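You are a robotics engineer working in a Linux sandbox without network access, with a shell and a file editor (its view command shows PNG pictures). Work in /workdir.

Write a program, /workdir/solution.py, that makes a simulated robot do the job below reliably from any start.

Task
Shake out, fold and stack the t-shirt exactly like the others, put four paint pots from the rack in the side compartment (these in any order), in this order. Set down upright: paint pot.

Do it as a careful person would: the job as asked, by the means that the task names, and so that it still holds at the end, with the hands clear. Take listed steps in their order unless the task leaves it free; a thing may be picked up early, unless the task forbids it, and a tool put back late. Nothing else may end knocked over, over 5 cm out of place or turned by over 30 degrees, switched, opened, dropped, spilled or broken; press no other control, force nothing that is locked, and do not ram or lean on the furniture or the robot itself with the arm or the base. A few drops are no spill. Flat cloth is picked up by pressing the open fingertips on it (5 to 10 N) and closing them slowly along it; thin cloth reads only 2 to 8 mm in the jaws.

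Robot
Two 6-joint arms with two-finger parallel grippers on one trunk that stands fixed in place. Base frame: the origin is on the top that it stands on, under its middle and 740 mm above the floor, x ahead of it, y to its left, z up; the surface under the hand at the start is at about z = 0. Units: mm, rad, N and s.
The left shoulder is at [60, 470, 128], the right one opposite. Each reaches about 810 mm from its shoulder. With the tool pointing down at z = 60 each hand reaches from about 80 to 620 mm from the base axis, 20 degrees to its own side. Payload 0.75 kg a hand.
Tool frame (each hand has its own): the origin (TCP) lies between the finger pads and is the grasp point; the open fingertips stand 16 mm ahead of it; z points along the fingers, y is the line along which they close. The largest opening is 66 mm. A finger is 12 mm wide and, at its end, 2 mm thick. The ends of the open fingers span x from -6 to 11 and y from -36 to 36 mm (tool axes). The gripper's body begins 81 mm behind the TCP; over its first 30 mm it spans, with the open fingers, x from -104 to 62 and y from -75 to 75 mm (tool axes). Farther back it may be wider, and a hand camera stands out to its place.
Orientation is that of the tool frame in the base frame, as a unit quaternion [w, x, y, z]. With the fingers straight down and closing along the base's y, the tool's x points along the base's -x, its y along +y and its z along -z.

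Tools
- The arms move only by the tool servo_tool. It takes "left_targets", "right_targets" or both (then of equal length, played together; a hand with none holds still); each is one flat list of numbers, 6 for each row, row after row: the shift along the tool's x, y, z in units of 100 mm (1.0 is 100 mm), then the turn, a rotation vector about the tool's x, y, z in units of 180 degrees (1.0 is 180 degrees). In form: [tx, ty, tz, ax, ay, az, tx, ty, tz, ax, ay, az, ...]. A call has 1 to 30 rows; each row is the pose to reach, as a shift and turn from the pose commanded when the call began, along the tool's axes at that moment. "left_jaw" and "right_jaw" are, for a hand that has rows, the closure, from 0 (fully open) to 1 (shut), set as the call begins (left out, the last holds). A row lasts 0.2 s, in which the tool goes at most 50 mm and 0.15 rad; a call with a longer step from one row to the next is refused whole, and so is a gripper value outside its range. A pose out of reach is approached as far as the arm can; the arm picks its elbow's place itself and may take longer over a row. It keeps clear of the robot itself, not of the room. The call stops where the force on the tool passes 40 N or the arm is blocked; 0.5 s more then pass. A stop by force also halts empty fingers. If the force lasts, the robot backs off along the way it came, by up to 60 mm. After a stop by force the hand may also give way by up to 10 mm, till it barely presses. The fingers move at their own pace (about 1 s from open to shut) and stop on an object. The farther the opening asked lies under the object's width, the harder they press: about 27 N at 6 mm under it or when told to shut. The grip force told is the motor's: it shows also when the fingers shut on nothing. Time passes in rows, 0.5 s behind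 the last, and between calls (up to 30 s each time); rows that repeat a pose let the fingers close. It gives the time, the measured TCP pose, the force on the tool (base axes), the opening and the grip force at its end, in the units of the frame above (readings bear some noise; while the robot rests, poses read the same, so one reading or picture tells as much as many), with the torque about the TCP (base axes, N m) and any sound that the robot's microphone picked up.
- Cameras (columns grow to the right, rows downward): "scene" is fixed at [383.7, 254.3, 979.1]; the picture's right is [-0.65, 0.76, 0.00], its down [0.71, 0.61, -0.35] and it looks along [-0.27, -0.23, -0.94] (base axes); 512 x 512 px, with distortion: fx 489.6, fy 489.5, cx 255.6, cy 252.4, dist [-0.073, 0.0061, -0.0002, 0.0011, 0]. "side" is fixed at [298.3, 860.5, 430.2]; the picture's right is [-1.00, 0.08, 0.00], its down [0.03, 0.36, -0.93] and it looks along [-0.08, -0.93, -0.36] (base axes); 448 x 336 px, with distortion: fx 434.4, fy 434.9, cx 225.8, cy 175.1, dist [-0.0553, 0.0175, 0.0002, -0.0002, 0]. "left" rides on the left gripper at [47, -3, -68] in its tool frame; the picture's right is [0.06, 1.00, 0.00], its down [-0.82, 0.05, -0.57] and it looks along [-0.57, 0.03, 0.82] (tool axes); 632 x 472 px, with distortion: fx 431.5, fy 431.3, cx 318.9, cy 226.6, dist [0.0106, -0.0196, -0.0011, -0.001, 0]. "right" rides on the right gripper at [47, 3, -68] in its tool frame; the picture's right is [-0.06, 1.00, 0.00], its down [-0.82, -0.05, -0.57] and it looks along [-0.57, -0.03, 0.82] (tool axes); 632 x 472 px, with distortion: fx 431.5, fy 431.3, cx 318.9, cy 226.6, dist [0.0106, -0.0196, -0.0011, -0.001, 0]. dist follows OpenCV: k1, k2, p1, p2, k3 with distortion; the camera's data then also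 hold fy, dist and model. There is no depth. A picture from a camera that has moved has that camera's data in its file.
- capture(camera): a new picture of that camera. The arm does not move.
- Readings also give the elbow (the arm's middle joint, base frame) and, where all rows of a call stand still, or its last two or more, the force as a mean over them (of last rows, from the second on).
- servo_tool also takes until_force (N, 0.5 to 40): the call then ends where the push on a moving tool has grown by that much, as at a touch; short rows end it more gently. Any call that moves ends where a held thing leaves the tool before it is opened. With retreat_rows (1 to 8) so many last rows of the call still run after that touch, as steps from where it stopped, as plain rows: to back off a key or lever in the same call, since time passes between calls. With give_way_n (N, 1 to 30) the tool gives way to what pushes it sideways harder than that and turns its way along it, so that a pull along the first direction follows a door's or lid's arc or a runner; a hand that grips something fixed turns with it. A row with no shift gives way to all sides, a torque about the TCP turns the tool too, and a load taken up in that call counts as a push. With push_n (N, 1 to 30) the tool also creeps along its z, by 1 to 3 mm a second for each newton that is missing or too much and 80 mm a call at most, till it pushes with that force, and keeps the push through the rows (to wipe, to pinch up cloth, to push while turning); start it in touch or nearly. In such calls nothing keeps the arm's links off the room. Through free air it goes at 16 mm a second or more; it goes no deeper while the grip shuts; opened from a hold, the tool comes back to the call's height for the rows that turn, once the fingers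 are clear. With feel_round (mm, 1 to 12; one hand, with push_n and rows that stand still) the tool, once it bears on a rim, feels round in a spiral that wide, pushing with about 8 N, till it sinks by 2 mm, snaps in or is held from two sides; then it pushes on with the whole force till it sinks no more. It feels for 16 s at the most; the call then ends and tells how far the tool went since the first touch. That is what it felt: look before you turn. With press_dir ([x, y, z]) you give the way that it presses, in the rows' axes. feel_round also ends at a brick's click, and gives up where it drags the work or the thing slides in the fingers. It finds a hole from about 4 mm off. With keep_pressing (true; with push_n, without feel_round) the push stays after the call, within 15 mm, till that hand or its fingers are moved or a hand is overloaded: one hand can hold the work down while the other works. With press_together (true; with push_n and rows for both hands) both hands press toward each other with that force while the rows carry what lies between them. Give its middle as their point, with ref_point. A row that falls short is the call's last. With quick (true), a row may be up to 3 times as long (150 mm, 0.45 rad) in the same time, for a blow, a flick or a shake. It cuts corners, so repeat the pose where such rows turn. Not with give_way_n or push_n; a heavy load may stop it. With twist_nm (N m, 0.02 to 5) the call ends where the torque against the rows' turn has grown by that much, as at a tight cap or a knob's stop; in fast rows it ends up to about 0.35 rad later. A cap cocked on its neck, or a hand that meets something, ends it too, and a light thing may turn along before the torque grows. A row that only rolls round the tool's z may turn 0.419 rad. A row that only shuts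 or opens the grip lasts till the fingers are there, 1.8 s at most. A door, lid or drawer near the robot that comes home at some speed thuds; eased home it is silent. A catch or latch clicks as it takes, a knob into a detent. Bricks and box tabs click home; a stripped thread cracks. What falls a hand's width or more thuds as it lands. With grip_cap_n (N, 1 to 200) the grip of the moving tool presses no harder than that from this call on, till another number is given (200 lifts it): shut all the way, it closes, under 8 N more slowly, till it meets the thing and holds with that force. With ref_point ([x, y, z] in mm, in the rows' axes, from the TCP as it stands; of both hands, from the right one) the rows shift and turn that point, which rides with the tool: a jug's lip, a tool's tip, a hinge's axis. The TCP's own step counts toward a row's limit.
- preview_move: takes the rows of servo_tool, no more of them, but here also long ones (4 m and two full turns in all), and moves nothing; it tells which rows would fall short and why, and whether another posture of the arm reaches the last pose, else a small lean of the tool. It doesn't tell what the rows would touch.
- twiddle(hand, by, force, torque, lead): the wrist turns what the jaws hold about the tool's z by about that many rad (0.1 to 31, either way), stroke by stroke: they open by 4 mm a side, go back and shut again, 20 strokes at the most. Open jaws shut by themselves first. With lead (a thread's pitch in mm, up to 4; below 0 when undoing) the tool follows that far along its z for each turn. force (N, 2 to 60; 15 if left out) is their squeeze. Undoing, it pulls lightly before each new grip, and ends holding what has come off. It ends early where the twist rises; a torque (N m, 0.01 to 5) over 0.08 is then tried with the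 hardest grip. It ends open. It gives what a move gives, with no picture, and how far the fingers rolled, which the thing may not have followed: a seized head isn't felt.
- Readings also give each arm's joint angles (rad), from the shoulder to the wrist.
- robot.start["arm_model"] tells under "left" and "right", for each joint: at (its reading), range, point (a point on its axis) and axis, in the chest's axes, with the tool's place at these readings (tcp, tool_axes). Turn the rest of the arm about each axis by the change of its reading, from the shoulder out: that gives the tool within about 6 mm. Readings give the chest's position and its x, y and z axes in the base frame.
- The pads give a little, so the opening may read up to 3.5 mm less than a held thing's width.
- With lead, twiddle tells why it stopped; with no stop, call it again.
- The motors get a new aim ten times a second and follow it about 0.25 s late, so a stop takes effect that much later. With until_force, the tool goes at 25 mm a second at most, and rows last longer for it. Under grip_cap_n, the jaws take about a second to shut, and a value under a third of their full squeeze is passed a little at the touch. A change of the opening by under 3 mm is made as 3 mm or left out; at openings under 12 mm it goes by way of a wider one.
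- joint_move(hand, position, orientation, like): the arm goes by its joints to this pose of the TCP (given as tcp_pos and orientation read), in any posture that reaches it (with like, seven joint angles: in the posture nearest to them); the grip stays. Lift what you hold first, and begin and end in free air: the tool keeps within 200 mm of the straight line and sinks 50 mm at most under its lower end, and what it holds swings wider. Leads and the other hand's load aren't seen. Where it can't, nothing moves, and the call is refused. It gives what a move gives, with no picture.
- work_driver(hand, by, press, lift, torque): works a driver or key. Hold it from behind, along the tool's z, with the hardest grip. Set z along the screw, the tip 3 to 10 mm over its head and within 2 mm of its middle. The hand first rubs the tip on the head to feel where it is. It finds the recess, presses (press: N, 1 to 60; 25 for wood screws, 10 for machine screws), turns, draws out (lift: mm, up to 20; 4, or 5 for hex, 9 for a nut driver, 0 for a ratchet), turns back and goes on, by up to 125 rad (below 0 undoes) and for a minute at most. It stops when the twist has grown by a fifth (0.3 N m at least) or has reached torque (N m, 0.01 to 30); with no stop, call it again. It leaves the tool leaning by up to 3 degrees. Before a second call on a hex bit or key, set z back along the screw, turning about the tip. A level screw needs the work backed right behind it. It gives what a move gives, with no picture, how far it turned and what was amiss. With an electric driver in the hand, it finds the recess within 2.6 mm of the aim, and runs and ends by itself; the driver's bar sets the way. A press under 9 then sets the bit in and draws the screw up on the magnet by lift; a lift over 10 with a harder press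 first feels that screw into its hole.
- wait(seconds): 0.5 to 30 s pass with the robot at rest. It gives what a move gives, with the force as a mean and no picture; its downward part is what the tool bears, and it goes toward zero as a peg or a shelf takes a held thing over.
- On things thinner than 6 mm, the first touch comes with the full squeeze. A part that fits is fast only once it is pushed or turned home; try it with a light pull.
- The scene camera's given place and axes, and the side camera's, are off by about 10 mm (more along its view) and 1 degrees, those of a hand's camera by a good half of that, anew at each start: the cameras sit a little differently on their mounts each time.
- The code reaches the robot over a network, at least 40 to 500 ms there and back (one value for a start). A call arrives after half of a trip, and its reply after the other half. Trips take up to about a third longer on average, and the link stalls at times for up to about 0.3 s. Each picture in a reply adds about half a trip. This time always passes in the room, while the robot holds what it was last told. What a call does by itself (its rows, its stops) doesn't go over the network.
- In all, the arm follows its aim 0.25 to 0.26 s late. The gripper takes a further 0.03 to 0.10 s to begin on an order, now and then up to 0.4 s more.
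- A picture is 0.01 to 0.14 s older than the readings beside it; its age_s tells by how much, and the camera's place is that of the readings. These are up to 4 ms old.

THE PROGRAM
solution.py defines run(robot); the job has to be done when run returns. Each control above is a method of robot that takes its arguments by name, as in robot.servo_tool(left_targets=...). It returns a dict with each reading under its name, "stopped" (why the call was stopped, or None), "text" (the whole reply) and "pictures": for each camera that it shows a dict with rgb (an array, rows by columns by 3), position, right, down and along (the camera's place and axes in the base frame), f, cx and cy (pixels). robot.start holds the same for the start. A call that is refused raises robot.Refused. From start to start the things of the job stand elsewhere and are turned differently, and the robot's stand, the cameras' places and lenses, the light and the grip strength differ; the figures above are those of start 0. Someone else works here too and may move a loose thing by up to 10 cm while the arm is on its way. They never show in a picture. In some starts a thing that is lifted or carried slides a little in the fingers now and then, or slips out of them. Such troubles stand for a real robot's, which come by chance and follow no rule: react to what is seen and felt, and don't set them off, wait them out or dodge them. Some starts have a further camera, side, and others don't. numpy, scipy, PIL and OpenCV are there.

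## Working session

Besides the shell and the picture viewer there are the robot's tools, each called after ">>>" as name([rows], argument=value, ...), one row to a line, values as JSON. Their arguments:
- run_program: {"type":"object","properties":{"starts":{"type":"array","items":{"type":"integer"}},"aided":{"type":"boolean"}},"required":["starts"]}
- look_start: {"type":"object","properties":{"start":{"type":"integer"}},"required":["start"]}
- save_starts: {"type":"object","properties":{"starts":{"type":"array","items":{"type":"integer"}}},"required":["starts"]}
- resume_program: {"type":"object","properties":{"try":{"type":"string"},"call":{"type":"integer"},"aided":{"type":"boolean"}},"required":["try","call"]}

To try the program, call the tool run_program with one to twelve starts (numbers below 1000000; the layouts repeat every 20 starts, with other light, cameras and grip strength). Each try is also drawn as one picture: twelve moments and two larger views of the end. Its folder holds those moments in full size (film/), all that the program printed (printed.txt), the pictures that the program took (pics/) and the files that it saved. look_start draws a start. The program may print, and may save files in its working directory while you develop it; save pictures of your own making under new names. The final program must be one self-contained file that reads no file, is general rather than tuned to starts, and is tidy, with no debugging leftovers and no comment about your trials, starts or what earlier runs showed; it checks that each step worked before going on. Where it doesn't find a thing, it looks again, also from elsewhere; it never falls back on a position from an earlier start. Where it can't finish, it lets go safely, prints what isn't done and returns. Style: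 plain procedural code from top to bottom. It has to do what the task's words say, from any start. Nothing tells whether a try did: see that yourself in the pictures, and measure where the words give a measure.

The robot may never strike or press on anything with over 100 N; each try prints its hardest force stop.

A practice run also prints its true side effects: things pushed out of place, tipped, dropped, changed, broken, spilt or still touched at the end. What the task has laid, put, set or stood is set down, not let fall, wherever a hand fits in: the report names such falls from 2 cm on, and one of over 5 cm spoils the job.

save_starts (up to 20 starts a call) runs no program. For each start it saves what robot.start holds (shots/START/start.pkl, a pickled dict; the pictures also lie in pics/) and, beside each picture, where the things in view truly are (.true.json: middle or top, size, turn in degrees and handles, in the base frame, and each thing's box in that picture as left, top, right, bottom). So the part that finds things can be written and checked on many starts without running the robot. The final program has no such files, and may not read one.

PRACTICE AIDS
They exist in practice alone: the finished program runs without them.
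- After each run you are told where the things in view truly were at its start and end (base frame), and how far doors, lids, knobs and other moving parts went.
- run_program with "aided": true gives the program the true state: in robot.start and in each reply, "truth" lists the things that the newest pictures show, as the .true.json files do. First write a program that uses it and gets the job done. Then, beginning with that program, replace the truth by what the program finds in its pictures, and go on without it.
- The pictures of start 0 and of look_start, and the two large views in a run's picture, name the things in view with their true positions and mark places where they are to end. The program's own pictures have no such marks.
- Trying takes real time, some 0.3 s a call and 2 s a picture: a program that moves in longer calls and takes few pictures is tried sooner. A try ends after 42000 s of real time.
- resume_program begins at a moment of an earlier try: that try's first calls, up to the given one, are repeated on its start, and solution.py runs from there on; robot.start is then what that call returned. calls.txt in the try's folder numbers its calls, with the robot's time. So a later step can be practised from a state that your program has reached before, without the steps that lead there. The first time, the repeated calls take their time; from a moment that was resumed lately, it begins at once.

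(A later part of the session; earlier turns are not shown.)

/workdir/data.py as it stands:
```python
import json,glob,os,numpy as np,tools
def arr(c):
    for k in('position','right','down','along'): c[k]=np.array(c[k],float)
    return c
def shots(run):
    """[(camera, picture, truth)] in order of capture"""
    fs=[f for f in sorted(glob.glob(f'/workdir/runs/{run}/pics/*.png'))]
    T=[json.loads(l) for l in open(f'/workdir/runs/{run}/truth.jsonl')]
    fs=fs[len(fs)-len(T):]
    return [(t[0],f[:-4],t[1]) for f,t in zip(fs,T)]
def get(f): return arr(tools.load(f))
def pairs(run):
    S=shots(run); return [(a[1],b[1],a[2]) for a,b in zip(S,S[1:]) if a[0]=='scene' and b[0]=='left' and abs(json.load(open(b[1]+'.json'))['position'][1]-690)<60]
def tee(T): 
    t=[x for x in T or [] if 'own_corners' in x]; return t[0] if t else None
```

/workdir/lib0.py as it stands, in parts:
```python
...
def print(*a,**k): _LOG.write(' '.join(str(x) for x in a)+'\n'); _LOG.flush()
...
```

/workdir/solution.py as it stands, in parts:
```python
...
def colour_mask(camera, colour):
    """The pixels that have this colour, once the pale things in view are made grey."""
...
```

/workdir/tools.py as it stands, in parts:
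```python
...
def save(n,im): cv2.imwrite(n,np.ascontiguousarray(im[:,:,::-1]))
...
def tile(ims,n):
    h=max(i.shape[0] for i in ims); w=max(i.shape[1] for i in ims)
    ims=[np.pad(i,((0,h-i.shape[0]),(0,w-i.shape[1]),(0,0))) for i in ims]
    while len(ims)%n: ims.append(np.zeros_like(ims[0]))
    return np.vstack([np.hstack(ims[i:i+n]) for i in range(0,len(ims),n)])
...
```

```bash
cd /workdir && md5sum solution.py final_053.py
cat > t52.py <<'EOF'
import glob,numpy as np,cv2,warnings,solution as M
from data import get
from tools import tile,save
F=[f[:-4] for f in sorted(glob.glob('runs/053_start157/pics/*right.png'),key=lambda f:int(f.split('/')[-1].split('_')[0]))]
ims=[]
for f in F:
    c=get(f); rgb=c['rgb'].astype(np.float32); pale=(rgb.min(2)>0.7*rgb.max(2))&(rgb.max(2)>80)
    print(f[-10:],np.int32(c['position']),pale.sum(),np.median(rgb[pale],axis=0) if pale.any() else None,[int(M.colour_mask(c,k).sum()) for k in M.HUES])
    im=cv2.resize(c['rgb'],(316,236)); cv2.putText(im,f[-9:-6],(2,16),0,.6,(0,0,255),2); ims.append(im)
save('v/d.png',tile(ims,6))
EOF
python -W ignore t52.py
```

```text
f99f58487e8096bcec0bb1a326ccea94  solution.py
f99f58487e8096bcec0bb1a326ccea94  final_053.py
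/000_right [295 -78 301] 22259 [255. 245. 186.] [0, 0, 3698, 133]
/337_right [ 376 -166  500] 9594 [150. 157. 126.] [649, 1050, 18, 3756]
/343_right [151 -37 170] 135 [95. 82. 87.] [10879, 354, 103977, 0]
/345_right [143 -21 144] 22 [148.5 129.  106. ] [19833, 0, 1586, 0]
/347_right [144 -16 112] 34 [127.5 120.   89.5] [44592, 0, 236, 1]
/349_right [143 -23  99] 16 [130.  120.   91.5] [59115, 0, 231, 0]
/351_right [142 -26 103] 10 [124. 118.  87.] [49683, 0, 138, 8]
/355_right [352  -5 142] 4359 [157. 139. 110.] [47746, 0, 262, 0]
/366_right [152 -98 170] 1183 [110.  93. 103.] [2474, 10950, 181019, 0]
/368_right [143 -83 142] 1450 [96. 81. 91.] [0, 19567, 196104, 0]
/370_right [144 -77 112] 3604 [93. 81. 93.] [0, 43608, 187856, 0]
/372_right [142 -84 102] 2039 [97. 85. 94.] [0, 50897, 130980, 0]
/374_right [142 -86 102] 1208 [92. 77. 84.] [0, 49208, 187921, 0]
/378_right [305   0 144] 1803 [100.  89.  89.] [11991, 47255, 95026, 0]
/389_right [ 152 -158  168] 315 [101.  90.  76.] [7984, 0, 13395, 546]
/391_right [ 140 -144  145] 1786 [113. 101.  88.] [432, 0, 24878, 0]
/393_right [ 142 -137  112] 11 [114. 100.  80.] [0, 0, 45067, 0]
/395_right [ 140 -145  103] 19 [91. 81. 67.] [0, 0, 48506, 0]
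/397_right [ 141 -147  104] 28 [95.5 83.5 67.5] [0, 0, 46468, 0]
/401_right [253  -3 149] 104 [148. 130. 104.] [4442, 0, 45715, 0]
/412_right [ 152 -218  165] 4880 [102.  92.  80.] [11568, 0, 3314, 12407]
/414_right [ 142 -203  146] 4368 [100.  91.  79.] [1437, 0, 1629, 19385]
/416_right [ 143 -197  112] 171 [97. 87. 75.] [0, 0, 806, 45820]
/418_right [ 141 -203  105] 0 None [0, 0, 0, 0]
/426_right [ 150 -217  168] 5940 [113. 102.  89.] [11079, 0, 3113, 11848]
/428_right [ 143 -205  145] 4172 [102.  93.  81.] [1569, 0, 1598, 19429]
/430_right [ 145 -197  112] 191 [99. 90. 78.] [0, 0, 472, 45841]
/432_right [ 142 -205  104] 0 None [0, 0, 0, 0]
/440_right [ 153 -218  166] 4657 [103.  93.  81.] [11890, 0, 3399, 12248]
/442_right [ 141 -203  146] 4679 [109.  98.  86.] [1343, 0, 6423, 19245]
/444_right [ 143 -195  112] 131 [96. 86. 75.] [0, 0, 1351, 48000]
/446_right [ 140 -204  103] 0 None [0, 0, 0, 0]
/454_right [ 151 -218  168] 5220 [103.  93.  81.] [11404, 0, 3407, 11832]
/456_right [ 142 -205  145] 4253 [101.  91.  80.] [1417, 0, 5278, 19451]
/458_right [ 144 -197  110] 117 [105.  95.  81.] [0, 0, 136, 49082]
/460_right [ 142 -205  104] 0 None [0, 0, 0, 0]
/468_right [ 151 -216  168] 5302 [106.  96.  83.] [10559, 0, 1938, 11858]
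/470_right [ 142 -202  145] 4158 [101.  91.  80.] [1363, 0, 5518, 20053]
/472_right [ 144 -197  111] 99 [98. 88. 76.] [0, 0, 841, 46655]
/474_right [ 142 -203  105] 0 None [0, 0, 0, 0]
/482_right [ 154 -218  167] 4648 [101.  92.  80.] [11918, 0, 1607, 12054]
/484_right [ 140 -204  145] 4358 [100.  90.  79.] [1188, 0, 5541, 19508]
/486_right [ 142 -196  112] 180 [95. 86. 75.] [0, 0, 490, 47770]
/488_right [ 140 -203  105] 0 None [0, 0, 0, 0]
/496_right [ 151 -216  166] 5105 [106.  96.  83.] [10576, 0, 1770, 12436]
/498_right [ 142 -205  145] 4241 [106.  96.  84.] [1733, 0, 3463, 19147]
/500_right [ 142 -197  112] 267 [99. 90. 78.] [0, 0, 263, 46328]
/502_right [ 140 -204  104] 0 None [0, 0, 0, 0]
```

View /workdir/v/d.png

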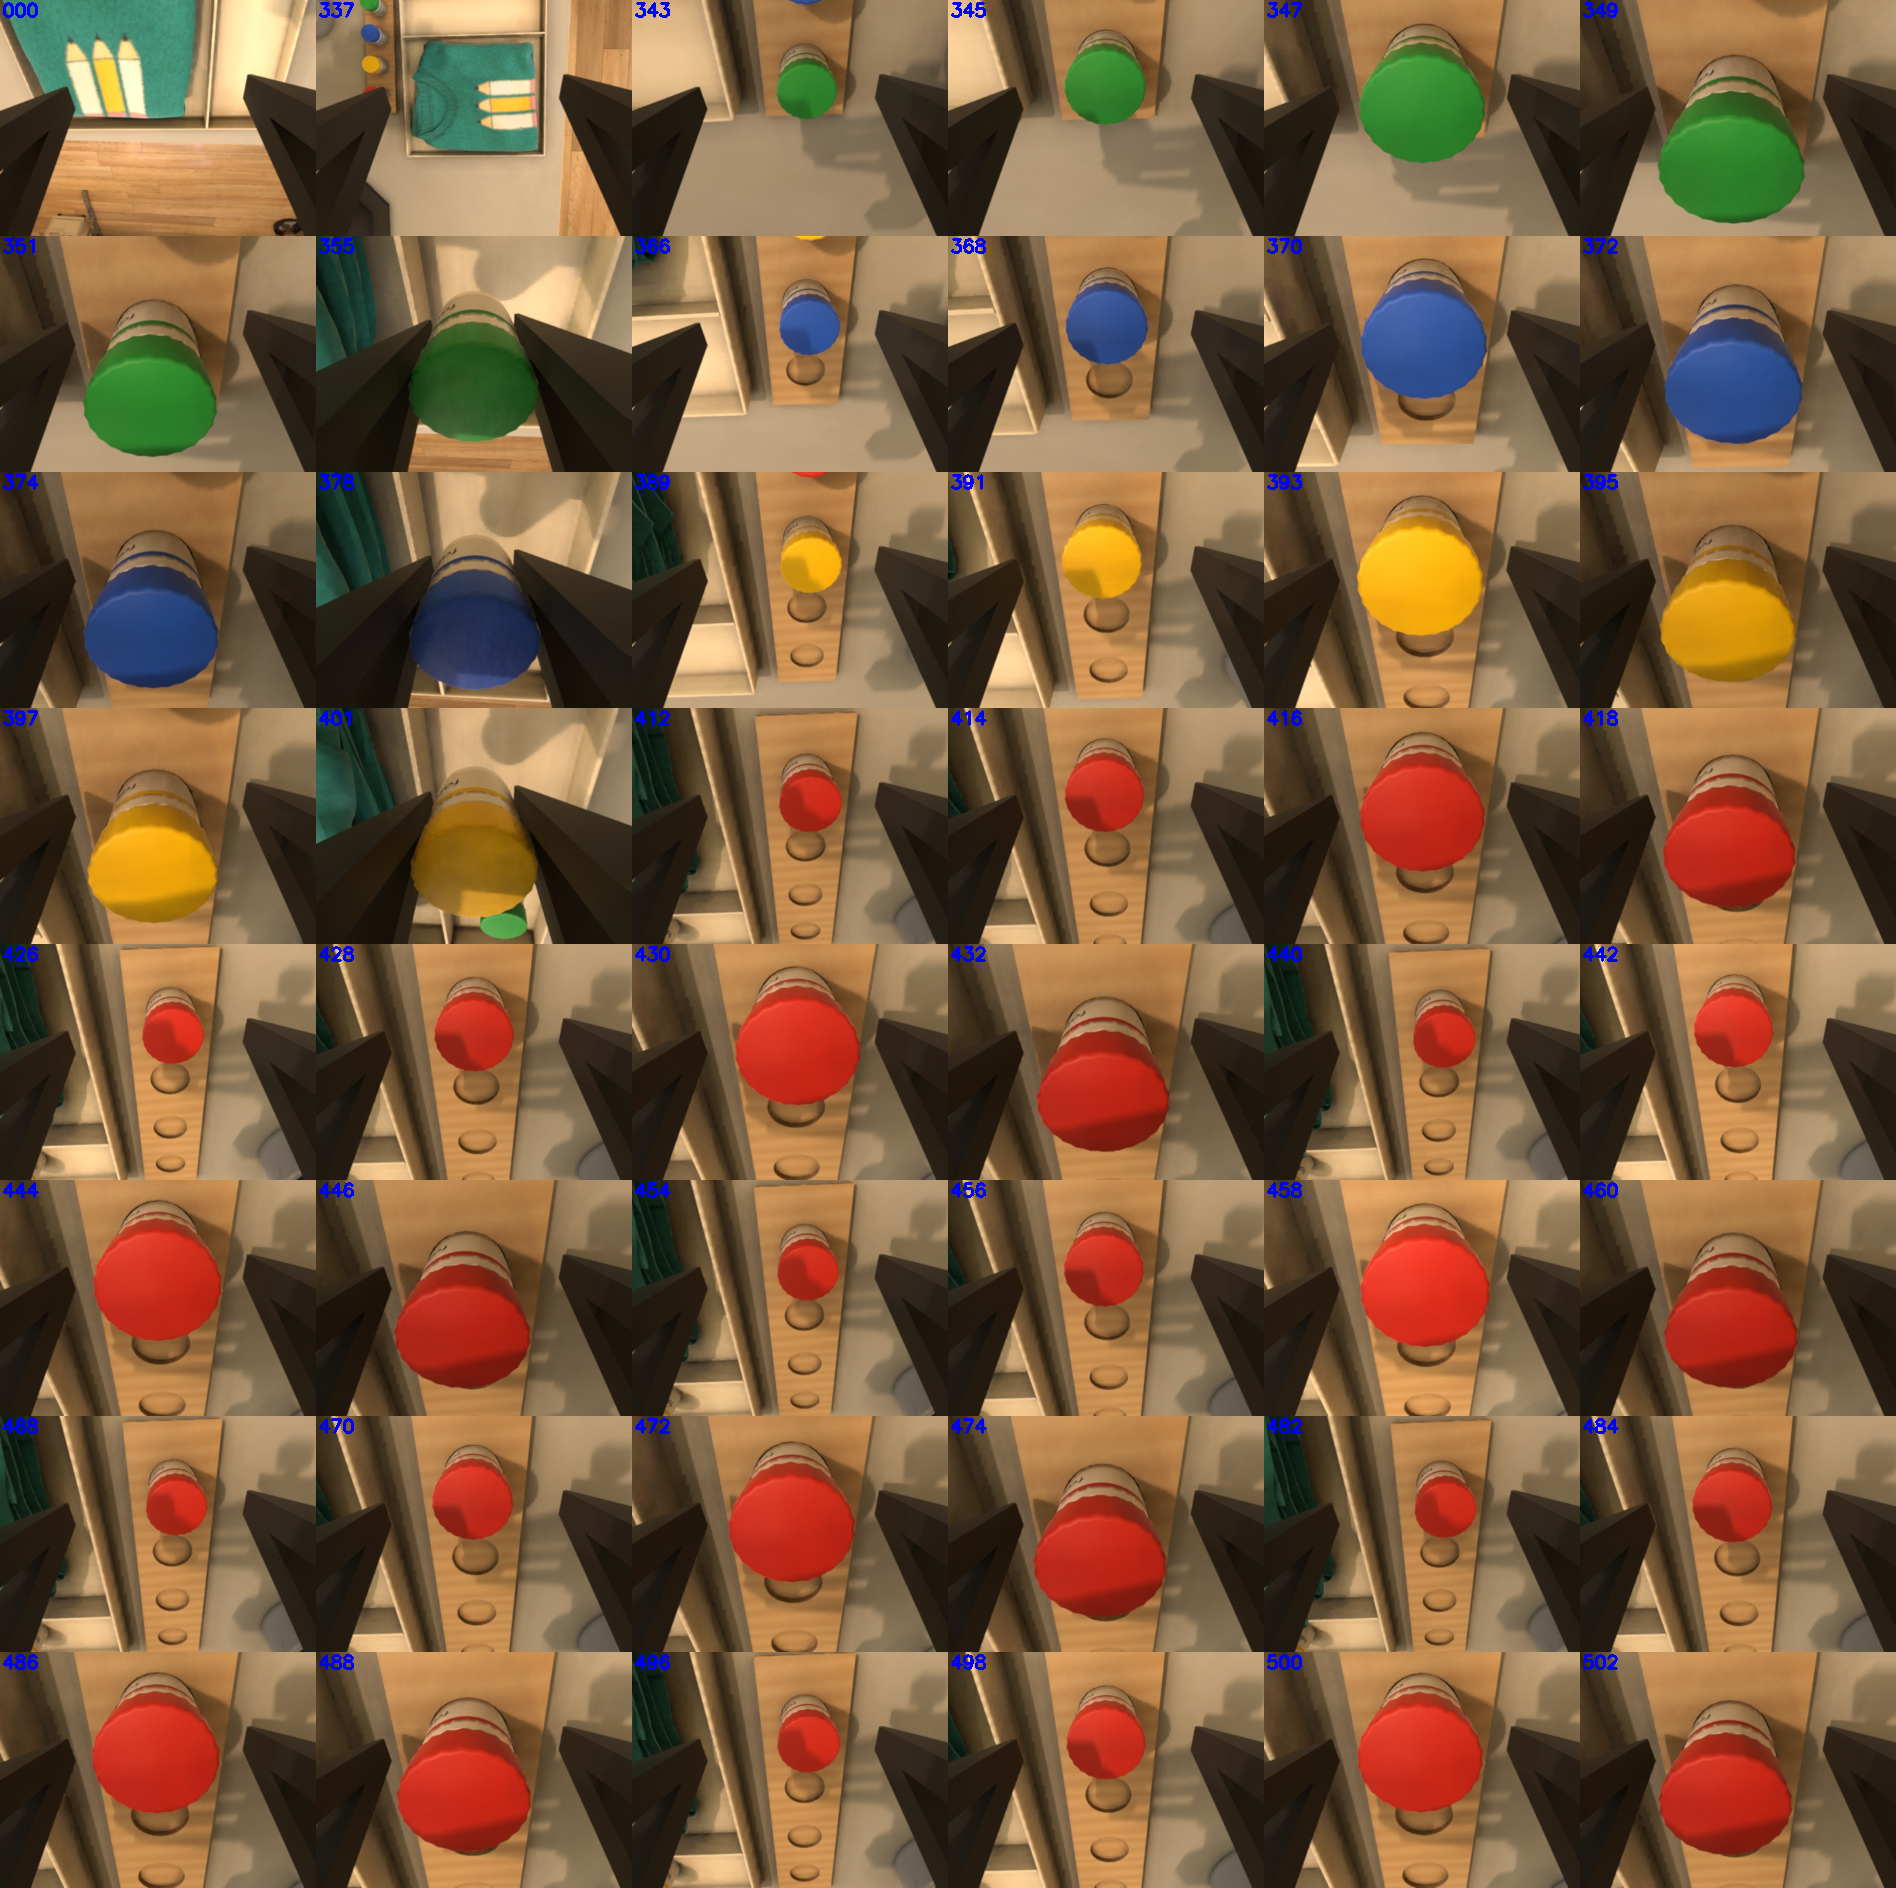

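```bash
cd /workdir && md5sum solution.py final_053.py && grep -n "def colour_mask" -A32 parts/c_shirt.py && grep -n "colour_mask" parts/*.py && cat t52.py && cat o_pots.py && cat build.py
```

```text
f99f58487e8096bcec0bb1a326ccea94  solution.py
f99f58487e8096bcec0bb1a326ccea94  final_053.py
16:def colour_mask(camera, colour):
17-    """The pixels that have this colour, once the pale things in view are made grey."""
18-    rgb = camera["rgb"].astype(np.float32)
19-    pale = np.median(rgb[(rgb.min(2) > 0.7 * rgb.max(2)) & (rgb.max(2) > 80)], axis=0)
20-    hue, saturation, value = np.moveaxis(cv2.cvtColor(rgb / pale, cv2.COLOR_RGB2HSV), -1, 0)
21-    middle, spread = HUES[colour]
22-    return (np.abs(wrap(hue - middle)) < spread) & (saturation > 0.33) & (value > 0.25)
23-
24-
25-def classify(camera):
26-    """Per pixel: 1 for cloth, 0 where the dark robot hides the table, -1 for the rest."""
27-    cloth = ndimage.binary_opening(is_cloth(camera["rgb"]))
28-    light = camera["rgb"].mean(2)
29-    dark = ndimage.binary_opening((light < 0.5 * np.percentile(light, 70)) & ~cloth, iterations=3)
30-    return np.where(ndimage.binary_dilation(dark, iterations=3), 0.0, np.where(cloth, 1.0, -1.0))
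31-
32-
33-def from_above(camera, labels):
34-    return sample(camera, labels, at_height(GRID, CLOTH_TOP), outside=0.0)
35-
36-
37-def area(mask):
38-    return mask.sum() * CELL ** 2
39-
40-
41-def largest(mask):
42-    parts, count = ndimage.label(mask)
43-    return parts == 1 + np.argmax(np.bincount(parts.ravel(), minlength=count + 2)[1:])
44-
45-
46-def silhouette(view):
47-    """The loose shirt's cells in a view from above, with its print filled in."""
48-    cloth = (view > 0.02) & (GRID[..., 1] > -20)
parts/c_shirt.py:16:def colour_mask(camera, colour):
parts/c_shirt.py:100:    mask = with_print(silhouette(both), from_above(scene, colour_mask(scene, "yellow") * 1.0) > 0.5)
parts/d_box.py:163:    lid = sample(camera, colour_mask(camera, colour) * 1.0, at_height(GRID, POT_HEIGHT + 2), outside=0.0)
parts/d_box.py:201:    parts, _ = ndimage.label(ndimage.binary_opening(colour_mask(camera, colour), iterations=3))
import glob,numpy as np,cv2,warnings,solution as M
from data import get
from tools import tile,save
F=[f[:-4] for f in sorted(glob.glob('runs/053_start157/pics/*right.png'),key=lambda f:int(f.split('/')[-1].split('_')[0]))]
ims=[]
for f in F:
    c=get(f); rgb=c['rgb'].astype(np.float32); pale=(rgb.min(2)>0.7*rgb.max(2))&(rgb.max(2)>80)
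    print(f[-10:],np.int32(c['position']),pale.sum(),np.median(rgb[pale],axis=0) if pale.any() else None,[int(M.colour_mask(c,k).sum()) for k in M.HUES])
    im=cv2.resize(c['rgb'],(316,236)); cv2.putText(im,f[-9:-6],(2,16),0,.6,(0,0,255),2); ims.append(im)
save('v/d.png',tile(ims,6))
import os
N = int(os.getcwd().split('start')[1].split('_')[0])
def stack_shirt(): return []
_over_slot = over_slot
count = [0]
def over_slot(slot, height):
    count[0] += 1
    if N % 4 == 1 and count[0] == 2:
        state['box'] = state['box'] + [10, 60, 0]
    if N % 4 == 2 and count[0] == 2:
        _over_slot(slot, height); raise Setback('test')
    if N % 4 in (0, 3):
        x, y = state['goal']['right'][:2]
        for _ in range(3):
            go({'right': [(x, y, 200), (x + 100, y - 100, 260), (x, y, 200), (x, y, CARRY_HEIGHT)]})
    return _over_slot(slot, height)
"""python build.py [override.py | --final]: parts -> main.py and solution.py"""
import glob,sys,re
src=''.join(open(f).read() for f in sorted(glob.glob('/workdir/parts/*.py'))).rstrip()+'\n'
open('/workdir/main.py','w').write(src)
if sys.argv[1:]==['--final']:
    src=''.join(l for l in src.splitlines(True) if not l.rstrip().endswith('# DBG'))
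elif sys.argv[1:]: src+='\n\n'+open(sys.argv[1]).read()
open('/workdir/solution.py','w').write(src)
```

```bash
cd /workdir && ls parts && wc -l parts/*.py && cat t50.py && nproc
```

```text
a_head.py
b_cam.py
c_shirt.py
d_box.py
e_motion.py
f_cloth.py
g_spread.py
h_fold.py
i_pots.py
z_run.py
   68 parts/a_head.py
   97 parts/b_cam.py
  209 parts/c_shirt.py
  216 parts/d_box.py
  176 parts/e_motion.py
  188 parts/f_cloth.py
  186 parts/g_spread.py
  130 parts/h_fold.py
  147 parts/i_pots.py
   62 parts/z_run.py
 1479 total
import sys,glob,json,pickle,numpy as np,cv2,importlib.util
spec=importlib.util.spec_from_file_location('M','/workdir/final_052.py'); M=importlib.util.module_from_spec(spec); spec.loader.exec_module(M)
from data import get
from tools import tile,save
Q=np.stack(np.meshgrid(np.arange(-160,160,.8),np.arange(-160,160,.8)),-1)
# true end box (x,y,turn), upper pile shirt (x,y,turn), neck, shirt middle
T={134:((371,-135,84),(370,-181,84),(266,-184),(382,-187)),135:((368,-151,90),(372,-197,91),(247,-185),(368,-197)),
136:((368,-120,95),(376,-167,95),(267,-167),(383,-169)),137:((359,-125,92),(364,-171,92),(0,0),(0,0)),
138:((363,-126,89),(366,-173,89),(249,-193),(372,-177)),140:((372,-136,88),(374,-183,89),(269,-191),(387,-181)),
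144:((369,-133,96),(378,-179,97),(280,-210),(406,-189)),145:((365,-120,90),(369,-167,91),(265,-184),(379,-169)),
146:((360,-151,89),(363,-198,89),(250,-191),(367,-197)),147:((359,-144,87),(361,-191,88),(251,-191),(380,-197)),
151:((378,-148,89),(381,-194,90),(261,-201),(387,-195)),152:((354,-135,97),(364,-180,98),(260,-194),(377,-181))}
A=[];B=[];R=[]
for s,(box,pile,neck,mid) in T.items():
    F=sorted(glob.glob(f'runs/052_start{s}/pics/*.png'),key=lambda f:int(f.split('/')[-1].split('_')[0]))
    tops=[f[:-4] for f in F if 'right' in f and json.load(open(f[:-3]+'json'))['position'][2]>470 and '000_' not in f]
    M.state['box']=np.array([box[0],box[1],box[2]-90.])
    P=M.pile_frame()
    for t in tops:
        cam=M.register_on_box(get(t)); faults,off=M.inspect_top(cam,P)
        edge=M.sample(cam,M.classify(cam),M.at_height(M.GRID,55.),outside=0.); o=M.local(P,M.GRID)[M.largest(M.ndimage.binary_opening(edge>.5,iterations=2))]
        im=np.dstack([M.sample(cam,cam['rgb'][...,k].astype(float),M.at_height(M.placed(P,Q),58.),outside=0) for k in range(3)]).astype(np.uint8).copy()
        cv2.rectangle(im,(200-134,200-152),(200+134,200+152),(255,0,0),1); cv2.putText(im,str(s),(2,16),0,.6,(255,0,0),2)
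        last=t==tops[-1]; (A if last else R).append(im)
        p=np.array([pile[0],pile[1],pile[2]-90.])
        print(s,'final' if last else 'redone','beyond pile near/collar',np.int32(-o.min(0)-M.PILE_HALF),'far/fold',np.int32(o.max(0)-M.PILE_HALF),'size',np.int32(np.ptp(o,axis=0)),np.round(list(faults.values()),2),*(('true neck',np.int32(M.local(p,np.array(neck))),'mid',np.int32(M.local(p,np.array(mid)))) if last else ()))
    c=get([f[:-4] for f in F if 'scene' in f][-1]); u,v=M.project(c,np.r_[box[:2],30.]).astype(int)
    im=cv2.resize(np.pad(c['rgb'],((150,150),(150,150),(0,0)))[v+20:v+280,u+20:u+280],(400,400),interpolation=cv2.INTER_CUBIC); cv2.putText(im,str(s),(2,16),0,.6,(255,0,0),2); B.append(im)
save('v/a.png',tile(A,4)); save('v/b.png',tile(B,4)); save('v/c.png',tile(R,4))
2
```

```bash
cd /workdir && cat parts/a_head.py && sed -n 1,16p parts/c_shirt.py && sed -n 85,125p parts/c_shirt.py && sed -n 150,216p parts/d_box.py
```

```text
"""Shake out, fold and stack the t-shirt, then put the four paint pots in the side compartment.

Lengths are in mm in the base frame, headings in degrees from +x toward +y.
"""
import re
from itertools import product

import cv2
import numpy as np
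from scipy import ndimage
from scipy.optimize import least_squares
from scipy.spatial.transform import Rotation
import sys; sys.path.insert(0, '/workdir'); import dbg; from dbg import log  # DBG

HANDS = ("left", "right")
SHOULDER = {"left": np.array([60.0, 470, 128]), "right": np.array([60.0, -470, 128])}
TABLE_EDGE = 560
TIME_ALLOWED, TIME_PER_FOLD = 2400, 700  # seconds: for the shirt, and for one attempt at it

# What the steps share: the last readings, each hand's commanded pose and goal, the corrections (mm) that a fold
# which came out badly leaves for the next one, and later the cameras' mounting errors and the box's frame.
state = {"reading": {}, "command": {}, "goal": {}, "fold_line": -1.0, "fold_inset": 13, "stack_shift": np.zeros(2)}


class Setback(Exception):
    """A step did not go as planned."""


# ---------------------------------------------------------------- plane geometry

def unit(vector):
    return vector / max(np.linalg.norm(vector), 1e-9)


def heading(vector):
    return np.degrees(np.arctan2(vector[1], vector[0]))


def toward(angle):
    return np.array([np.cos(np.radians(angle)), np.sin(np.radians(angle))])


def wrap(angle, period=360):
    return (angle + period / 2) % period - period / 2


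def azimuth(hand, point):
    return heading(np.asarray(point)[:2] - SHOULDER[hand][:2])


def radius(hand, point):
    return np.linalg.norm(np.asarray(point)[:2] - SHOULDER[hand][:2])


def axes(angle):
    """Rows: the direction across a heading (to its right) and the direction along it."""
    return np.array([toward(angle - 90), toward(angle)])


def placed(frame, points):
    """Base-frame places of (across, along) points of a frame (x, y, heading)."""
    return frame[:2] + np.asarray(points, float) @ axes(frame[2])


def local(frame, points):
    return (points - frame[:2]) @ axes(frame[2]).T


# ---------------------------------------------------------------- seeing the shirt

# The flat shirt in its own frame: across, and along from the middle of the neck toward the hem.
HALF = np.array([[174, 455], [180, 175], [216, 175], [273, 83], [57, -13], [30, 0]], float)
OUTLINE = np.vstack([HALF, HALF[::-1] * [-1, 1]])
HEM, SLEEVE = HALF[0], HALF[3]
CLOTH_TOP, PRINT_TO_NECK, PRINT_WIDTH, PRINT_AREA = 4.0, 117.0, 92.0, 10000.0
HUES = {"green": (128, 28), "blue": (228, 22), "yellow": (54, 12), "red": (0, 15)}


def is_cloth(rgb):
    red, green, blue = np.moveaxis(cv2.GaussianBlur(rgb, (3, 3), 0.6).astype(float), -1, 0)
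    return (green - red > 0.25 * green + 4) & (blue - red > 0.2 * green) & (green > 0.85 * blue)


def colour_mask(camera, colour):
    fix = min((np.r_[0, 0, 0, a, b, c] for a in turns for b in turns for c in turns),
              key=lambda trial: np.sum(misfit(trial, 10) ** 2))
    for scale in (6, 2):
        fix = least_squares(misfit, fix, x_scale=[10] * 3 + [0.01] * 3, args=(scale,)).x
    state["last_fix"] = fix  # DBG
    return corrected(camera, fix)


def combine(scene, hand):
    """From two cameras: the shirt's cells, the cells seen at all, and the cells of the print."""
    view = from_above(scene, classify(scene))
    known = ndimage.binary_erosion(ndimage.binary_closing(view != 0), iterations=2)
    labels = classify(hand)
    other = from_above(register(hand, labels, rim_of(silhouette(view), known)), labels)
    both = np.where(known, view, other)
    mask = with_print(silhouette(both), from_above(scene, colour_mask(scene, "yellow") * 1.0) > 0.5)
    printed = largest(ndimage.binary_closing(ndimage.binary_opening(mask & (both < -0.5)), iterations=4))
    return mask, known | ndimage.binary_closing(other != 0), printed


def cut(polygon, normal, limit):
    """The polygon without what lies farther than limit along normal."""
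    kept = []
    for a, b in zip(polygon, np.roll(polygon, -1, axis=0)):
        over_a, over_b = a @ normal - limit, b @ normal - limit
        if over_a <= 0:
            kept.append(a)
        if over_a * over_b < 0:
            kept.append(a + (b - a) * over_a / (over_a - over_b))
    return np.array(kept)


def filled(polygon, shape):
    """A mask of a polygon given in cell units."""
    corners = np.round(16 * polygon[:, ::-1]).astype(np.int32)
    return cv2.fillPoly(np.zeros(shape, np.uint8), [corners], 1, shift=4) > 0


def traced(polygon):
    """Evenly spaced points round a polygon."""
    closed = np.vstack([polygon, polygon[0]])
    def quality(trial):
        shift, turn, rise = trial
        frame = np.r_[placed(box, COMPARTMENT + [shift, slot]), box[2] + turn]
        steps = rim_steps(corrected(camera, np.r_[0, 0, rise, 0, 0, 0]), light, frame, (walls, np.array([1, 0])))
        return np.nan_to_num(np.clip(steps, -0.1, 0.12)).mean()

    best = max(product(range(-26, 27), np.arange(-9, 10, 1.5), range(-12, 13, 3)), key=quality)
    state['wall_quality'] = quality(best)  # DBG
    return best[0] if quality(best) > 0.035 else None


def find_pot(camera, colour, pile):
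    """Where the pot with this lid stands, or None."""
    lid = sample(camera, colour_mask(camera, colour) * 1.0, at_height(GRID, POT_HEIGHT + 2), outside=0.0)
    distance = CELL * np.linalg.norm(np.indices((31, 31)) - 15, axis=0)
    disc, ring = distance < 14, (distance > 24) & (distance < 30)
    score = cv2.filter2D(lid, -1, disc / disc.sum() - 2 * ring / ring.sum())
    score[np.all(np.abs(local(pile, GRID)) < PILE_HALF, axis=-1) | (GRID[..., 0] > TABLE_EDGE)] = 0
    state['pot_score'] = score.max()  # DBG
    if score.max() < 0.85:
        return None
    best = GRID[np.unravel_index(np.argmax(score), score.shape)]
    return GRID[(lid > 0.5) & (np.linalg.norm(GRID - best, axis=-1) < 24)].mean(0)


def calibrate_hand(camera, place, turn):
    """A hand camera shifted so that it sees the ends of its wide open fingers where they are."""
    light = camera["rgb"].max(2)
    dark = ndimage.binary_opening(light < 0.33 * np.percentile(light, 80), iterations=2)
    ends, pixels = [], []
    for side in (-1, 1):
        corners = place + np.array([[5, 34 * side, 16], [-4.5, 33 * side, 16]]) @ turn.T
        window = np.linalg.norm(np.indices(dark.shape)[::-1].T - project(camera, corners).mean(0), axis=-1).T < 110
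        finger = np.argwhere(largest(dark & window))[:, ::-1]
        if len(finger) < 500:
            return None
        for corner, outward in zip(corners, ([-0.7 * side, -0.7], [-side, 0.05])):
            reach = finger @ outward
            ends.append(corner)
            pixels.append(finger[reach > reach.max() - 0.8].mean(0))

    def misfit(shift):
        return (project(corrected(camera, np.r_[shift, 0, 0, 0]), np.array(ends)) - pixels).ravel()

    shift = least_squares(misfit, np.zeros(3)).x
    state["hand_fix"] = (np.round(turn.T @ shift, 1), np.round(misfit(shift)))  # DBG
    return turn.T @ shift if np.abs(misfit(shift)).max() < 12 and np.linalg.norm(shift) < 25 else None


def measure_lid(camera, colour, expected):
    """The middle of a lid's top, from its outline in a close picture. None if it is not near the expected place."""
    parts, _ = ndimage.label(ndimage.binary_opening(colour_mask(camera, colour), iterations=3))
    blobs = [np.argwhere(parts == k)[:, ::-1] for k in 1 + np.flatnonzero(np.bincount(parts.ravel())[1:] > 2500)]
    if not blobs:
        return None
    blob = min(blobs, key=lambda blob: np.linalg.norm(blob.mean(0) - project(camera, expected)))
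    outward = np.array([toward(angle) for angle in range(0, 181, 15)])
    circle = at_height(POT_RADIUS * np.array([toward(angle) for angle in range(0, 360, 5)]), 0.0)

    def misfit(middle):
        return (project(camera, middle + circle) @ outward.T).max(0) - (blob @ outward.T).max(0) - 0.5

    middle = least_squares(misfit, expected).x
    state["lid_fit"] = (np.round(middle - expected, 1), np.round(np.abs(misfit(middle)).max(), 1))  # DBG
    return middle if np.abs(misfit(middle)).max() < 6 and np.linalg.norm(middle - expected) < 35 else None
```

```bash
cd /workdir && cat parts/i_pots.py parts/z_run.py && tail -30 runs/053_start157/printed.txt && wc -l runs/053_start157/calls.txt
```

```text
# ---------------------------------------------------------------- the pots

SLOTS = (46, -4, -54, -104, 100)
OUTLOOKS = ((170, -40, 300, 90, 0), (380, 10, 300, 60, 0))
APPROACHES = ((90, 66), (45, 66), (45, 52), (0, 52), (135, 52))  # yaw and opening, the most convenient first
BOX_FLOOR, GRASP_DEPTH, CARRY_HEIGHT = 4.0, 14.0, 108.0


def in_compartment(spot):
    return np.all(np.abs(local(state["box"], spot) - COMPARTMENT) < COMPARTMENT_HALF - 11)


def holds_pot():
    return 25 < opening("right") < 38


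def hand_view():
    """The right hand's picture, with the camera placed by the wide open fingers that it sees."""
    camera = look("right")
    if "hand_shift" not in state and opening("right") > 64:
        shift = calibrate_hand(camera, tcp("right"), tool_axes("right"))
        log('   hand', state.get('hand_fix'))  # DBG
        if shift is None:
            return camera
        state["hand_shift"] = shift
    return corrected(camera, np.r_[tool_axes("right") @ state["hand_shift"], 0, 0, 0])


def settle(place, jaws=None):
    """Moves the right hand's TCP to a place by its readings, which trail the command."""
    go({"right": [state["goal"]["right"][:3] + place - tcp("right")]}, jaws, step=25)


def clear_approach(spot, others):
    """The yaw and the opening with which the fingers come down round a pot clear of the box and the other pots."""
    def clearance(approach):
        yaw, width = approach
        fingers = spot + np.outer([-1, 1], (width / 2 + 9) * toward(yaw + 90))
        gaps = [np.linalg.norm(fingers - other, axis=1).min() - 2 * POT_RADIUS for other in others]
        return min(8.0, gap_to_box(fingers).min(), *gaps)

    return max(APPROACHES, key=clearance)


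def pick_pot(colour, spot, others):
    """Centres the right hand on a pot's lid by its camera and grips the pot."""
    yaw, width = clear_approach(spot, others)
    log('   approach', yaw, width, round(gap_to_box(spot)))  # DBG
    go({"right": [(*spot, 190, yaw), (*spot, 94, yaw)]}, jaws={"right": 66})
    lid = measure_lid(hand_view(), colour, np.r_[spot, POT_HEIGHT + 5])
    log('   lid', colour, state.get('lid_fit'))  # DBG
    if lid is None:
        raise Setback(f"the {colour} pot is not where it was")
    settle(lid + [0, 0, 26], {"right": width})
    for last_look in (False, False, False, True):
        lid = measure_lid(hand_view(), colour, lid)
        if lid is None:
            raise Setback(f"the {colour} pot is not where it was")
        miss = lid - [0, 0, GRASP_DEPTH] - tcp("right")
        log('   lid', state.get('lid_fit'), 'miss', miss)  # DBG
        if last_look or np.all(np.abs(miss) < [3, 3, 6]):
            break
        settle(lid - [0, 0, GRASP_DEPTH])
    grip({"right": 0}, grip_cap_n=18)
    if not holds_pot():
        raise Setback(f"the {colour} pot was not gripped")
    return POT_HEIGHT - (lid[2] - tcp("right")[2])


def over_slot(slot, height):
    """Carries the held pot round the pile to just above a slot; how far across the hand sees the slot, or None."""
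    box = state["box"]
    spot, entry = placed(box, COMPARTMENT + [[0, slot], [0, -185]])
    go({"right": [(*entry, CARRY_HEIGHT, 45), (*spot, CARRY_HEIGHT, box[2]), (*spot, BOX_RIM + height + 8)]})
    if not holds_pot():
        raise Setback("the pot slipped from the fingers")
    return compartment_offset(hand_view(), box, slot)


def set_pot_down(place):
    """Lowers the held pot till it stands, with the TCP near this place; then lets go and rises."""
    settle(place + [0, 0, 20])
    press({"right": place}, least=4)
    grip({"right": 48})
    go({"right": [(*state["goal"]["right"][:2], 150)]})


def stow_pot(slot, height):
    """Stands the gripped pot, whose foot is this far below the TCP, in a slot; after a setback, back where it was."""
    home, (x, y, z, yaw, _) = tcp("right"), state["goal"]["right"]
    clear = np.array([x, y]) + 4 * toward(azimuth("right", (x, y)))
    try:
        go({"right": [(*clear, z + 20), (*clear, CARRY_HEIGHT)]})
        shift = over_slot(slot, height)
        if shift is None:
            go({"right": [(*state["goal"]["right"][:2], 160), (x, y, 160), PARK["right"]]})
            track_box(look("scene"))
            go({"right": [(x, y, 160, yaw)]})
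            shift = over_slot(slot, height)
        log('   walls', shift, round(100 * state['wall_quality']))  # DBG
        set_pot_down(np.r_[placed(state["box"], COMPARTMENT + [shift or 0, slot]), BOX_FLOOR + height])
    except Setback:
        if holds_pot():
            go({"right": [(*state["goal"]["right"][:2], 160), (x, y, 160, yaw), (x, y, z + 40)]})
            set_pot_down(home)
        raise


def survey_pots():
    """Where each pot stands; those that the scene camera misses are sought with the hand's camera."""
    park()
    scene = look("scene")
    track_box(scene)
    pile = pile_frame()
    pots = {colour: find_pot(scene, colour, pile) for colour in HUES}
    for outlook in OUTLOOKS:
        if any(spot is None for spot in pots.values()):
            go({"right": [outlook]})
            camera = look("right")
            pots = {colour: find_pot(camera, colour, pile) if spot is None else spot for colour, spot in pots.items()}
    log('POTS', pots)  # DBG
    return {colour: spot for colour, spot in pots.items() if spot is not None}


def move_pots():
    """Puts the pots in the side compartment; returns the colours of those that are not there."""
    filled_slots = {}
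    for _ in range(10):
        pots = survey_pots()
        stowed = {colour: local(state["box"], spot)[1] for colour, spot in pots.items() if in_compartment(spot)}
        waiting = [colour for colour in pots if colour not in stowed]
        taken = [*stowed.values(), *(slot for colour, slot in filled_slots.items() if colour not in pots)]
        free = [slot for slot in SLOTS if all(abs(slot - other) > 34 for other in taken)]
        if not waiting or not free:
            break
        colour = max(waiting, key=lambda colour: pots[colour][1])
        try:
            stow_pot(free[0], pick_pot(colour, pots[colour], [pots[other] for other in pots if other != colour]))
            filled_slots[colour] = free[0]
        except Setback as setback:
            print("Trying again:", setback)
            log('SETBACK', setback)  # DBG
            grip({"right": 60})
            go({"right": [(*state["goal"]["right"][:2], 190)]})
    return [colour for colour in HUES if colour not in stowed]


# ---------------------------------------------------------------- the job

def prepare():
    """Parks the arms, calibrates the scene camera and finds the box, if need be with the right hand's camera."""
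    for hand in HANDS:
        adopt_reading(hand)
    for hand in HANDS:
        jump(hand, PARK[hand])
    state["scene_fix"] = calibrate_scene(call("capture", camera="scene")["pictures"]["scene"])
    np.save('fix.npy', state["scene_fix"])  # DBG
    for outlook in BOX_OUTLOOKS:
        track_box(look("scene"))
        if "box" in state:
            return
        go({"right": [outlook]})
        track_box(look("right"))
        park()
    if "box" not in state:
        raise Setback("the box with the pile was not found")


def stack_shirt():
    """Folds and stacks the shirt until it lies neatly or the time is used up; returns what is left undone."""
    while state["reading"]["clock"] < TIME_ALLOWED:
        try:
            if fold_and_stack():
                fault, share = worst_fault()
                if share <= 1:
                    return []
                flaw = f"the t-shirt does not lie neatly on the pile ({fault})"
                # A slight fault is not worth the risk that the last attempt comes out worse.
                attempts_left = (TIME_ALLOWED - state["reading"]["clock"]) / TIME_PER_FOLD
                if attempts_left < (1.5 if share < 1.3 else 1):
                    return [flaw]
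                print("Trying again:", flaw)
                park()
                take_back()
        except Setback as setback:
            print("Trying again:", setback)
            log('SETBACK', setback)  # DBG
            recover()
    return ["the t-shirt is not folded and stacked"]


def run(robot):
    state["robot"] = robot
    state["reading"].update(robot.start)
    shirt, pots = ["the t-shirt is not folded and stacked"], list(HUES)
    try:
        prepare()
        shirt = stack_shirt()
        log('SHIRT', shirt)  # DBG
        pots = move_pots()
        park()
    except Setback as setback:
        print("Stopped:", setback)
        recover()
    undone = shirt + [f"the {colour} pot is not in the side compartment" for colour in pots]
    if undone:
        print("Not done:", "; ".join(undone))
    else:
        print("The t-shirt is stacked and the four pots are in the side compartment.")
Trying again: the fingers did not catch the cloth
numpy/_core/fromnumeric.py:3860: RuntimeWarning: Mean of empty slice.
  return _methods._mean(a, axis=axis, dtype=dtype,
numpy/_core/_methods.py:136: RuntimeWarning: invalid value encountered in divide
  ret = um.true_divide(
Trying again: the red pot is not where it was
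Trying again: the red pot is not where it was
Trying again: the red pot is not where it was
Trying again: the red pot is not where it was
Trying again: the red pot is not where it was
Trying again: the red pot is not where it was
Trying again: the red pot is not where it was
Not done: the red pot is not in the side compartment
473 runs/053_start157/calls.txt
```

```bash
cd /workdir && sed -n '1,3p;270,345p' runs/053_start157/calls.txt | cut -c1-130 && tail -2 runs/053_start157/calls.txt | cut -c1-130 && for s in 141 142 148; do tail -1 runs/053_start$s/calls.txt | cut -c1-80; done; sed -n 60,130p parts/h_fold.py
```

```text
1 3.1 s joint_move
2 5.0 s joint_move
3 5.0 s capture
270 506.4 s joint_move
271 507.2 s joint_move
272 510.0 s servo_tool
273 511.7 s servo_tool
274 512.5 s servo_tool
275 513.6 s servo_tool
276 515.2 s servo_tool
277 516.4 s servo_tool
278 517.6 s servo_tool
279 519.0 s servo_tool
280 520.1 s servo_tool
281 520.9 s servo_tool
282 521.7 s servo_tool
283 522.5 s servo_tool
284 523.6 s servo_tool
285 525.3 s servo_tool
286 526.5 s servo_tool
287 527.3 s servo_tool
288 528.0 s servo_tool
289 529.2 s servo_tool
290 530.6 s servo_tool
291 531.8 s servo_tool
292 532.5 s servo_tool
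293 533.7 s servo_tool
294 534.9 s servo_tool
295 536.0 s servo_tool
296 536.8 s servo_tool
297 538.0 s servo_tool
298 540.4 s servo_tool
299 541.1 s joint_move
300 541.9 s joint_move
301 542.0 s capture
302 546.4 s servo_tool
303 546.4 s capture
304 553.9 s servo_tool
305 554.6 s joint_move
306 555.4 s joint_move
307 555.5 s capture
308 559.6 s servo_tool
309 559.6 s capture
310 560.7 s servo_tool
311 560.8 s capture
312 561.9 s servo_tool
313 562.0 s capture
314 562.9 s servo_tool
315 562.9 s capture
316 563.9 s servo_tool
317 563.9 s capture
318 566.4 s servo_tool
319 567.4 s servo_tool
320 570.6 s servo_tool
321 570.6 s capture
322 572.4 s servo_tool
323 573.4 s servo_tool
324 574.1 s servo_tool
325 575.1 s servo_tool
326 576.3 s servo_tool
327 579.1 s servo_tool
328 579.9 s joint_move
329 580.7 s joint_move
330 580.7 s capture
331 584.6 s servo_tool
332 584.7 s capture
333 585.8 s servo_tool
334 585.8 s capture
335 586.9 s servo_tool
336 587.0 s capture
337 587.9 s servo_tool
338 588.0 s capture
339 588.9 s servo_tool
340 589.0 s capture
341 591.4 s servo_tool
342 592.3 s servo_tool
343 595.3 s servo_tool
344 595.4 s capture
345 597.2 s servo_tool
472 725.6 s joint_move
473 726.4 s joint_move
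376 632.4 s capture
750 1517.2 s capture
696 1228.8 s capture
        print("Trying again:", setback)
        log('SETBACK', setback)  # DBG
        recover()
        return False
    return True


def over_pile(span, left, right):
    """The station at which each hand is at its place of STACK_PATH."""
    pile, (aside, rise) = pile_frame(), np.subtract(right, left)
    length = np.sqrt(span ** 2 - aside ** 2 - rise ** 2)
    return (*placed(pile, state["stack_shift"] + [right[0] - PILE_HALF[0], length / 2 + 4]), PILE_TOP + right[1],
            pile[2] + 180 - heading([length, aside]), span, np.degrees(np.arcsin(rise / span)))


def lay_on_pile():
    """Lifts the halved shirt by its fold line and lays it on the pile to and fro, which turns both sides under."""
    angle, span, _ = hold_line()
    span += 8
    carry((*state["goal"]["right"][:2], 150, angle, span - 12), (260, 150, 400, angle + 20, span),
          (330, 40, 450, 80, span), step=36)
    shake(*HANDS, depth=50)
    stations = [over_pile(span, *places) for places in STACK_PATH]
    for part in (stations[:1], stations[1:2], stations[2:3], stations[3:]):
        carry(*part, step=30)
    let_go(*HANDS, width=30)
    park()


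def pat_down():
    """Flattens the ridges along the stacked shirt's side folds."""
    pile = pile_frame()
    for spot in placed(pile, PATS):
        place = np.r_[spot, PILE_TOP + 26]
        go({"right": [(*spot, 170, pile[2] + 90), place + [0, 0, 70], place + [0, 0, 40]]}, {"right": 25})
        press({"right": place})
        log('   pat', round(tcp('right')[2]))  # DBG
        go({"right": [place + [0, 0, 90]]})


def worst_fault():
    """Looks down on the stacked shirt and aims the next attempt by it; its worst fault, and how bad it is."""
    park()
    track_box(look("scene"))
    pile = pile_frame()
    go({"right": [(*placed(pile, [-5, 6]), 415, pile[2] - 90, -33)]})
    log('STACKED patted')  # DBG
    faults, offset = inspect_top(register_on_box(look("right")), pile)
    state["stack_shift"] = np.clip(state["stack_shift"] - 0.6 * offset, -9, 9)
    if faults.get("creased", 0) > 1:
        state["fold_inset"] = 9
    return max(faults.items(), key=lambda fault: fault[1])


def fold_and_stack():
    """One attempt at the shirt, from wherever it lies; whether it has come onto the pile."""
    printed = spread_shirt()
    fold_in_half()
    half = measure_half()
    even = folded_evenly(*half)
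    if even and take_half(*half):
        lay_on_pile()
        log('STACKED'); look('scene')  # DBG
        pat_down()
        return True
    if not even and area(printed) > 0.9 * PRINT_AREA:
        state["fold_line"] += np.clip((UPPER_HALF - half[2]) / 2, -8, 8)
    reopen(*measure_half())
    return False
```

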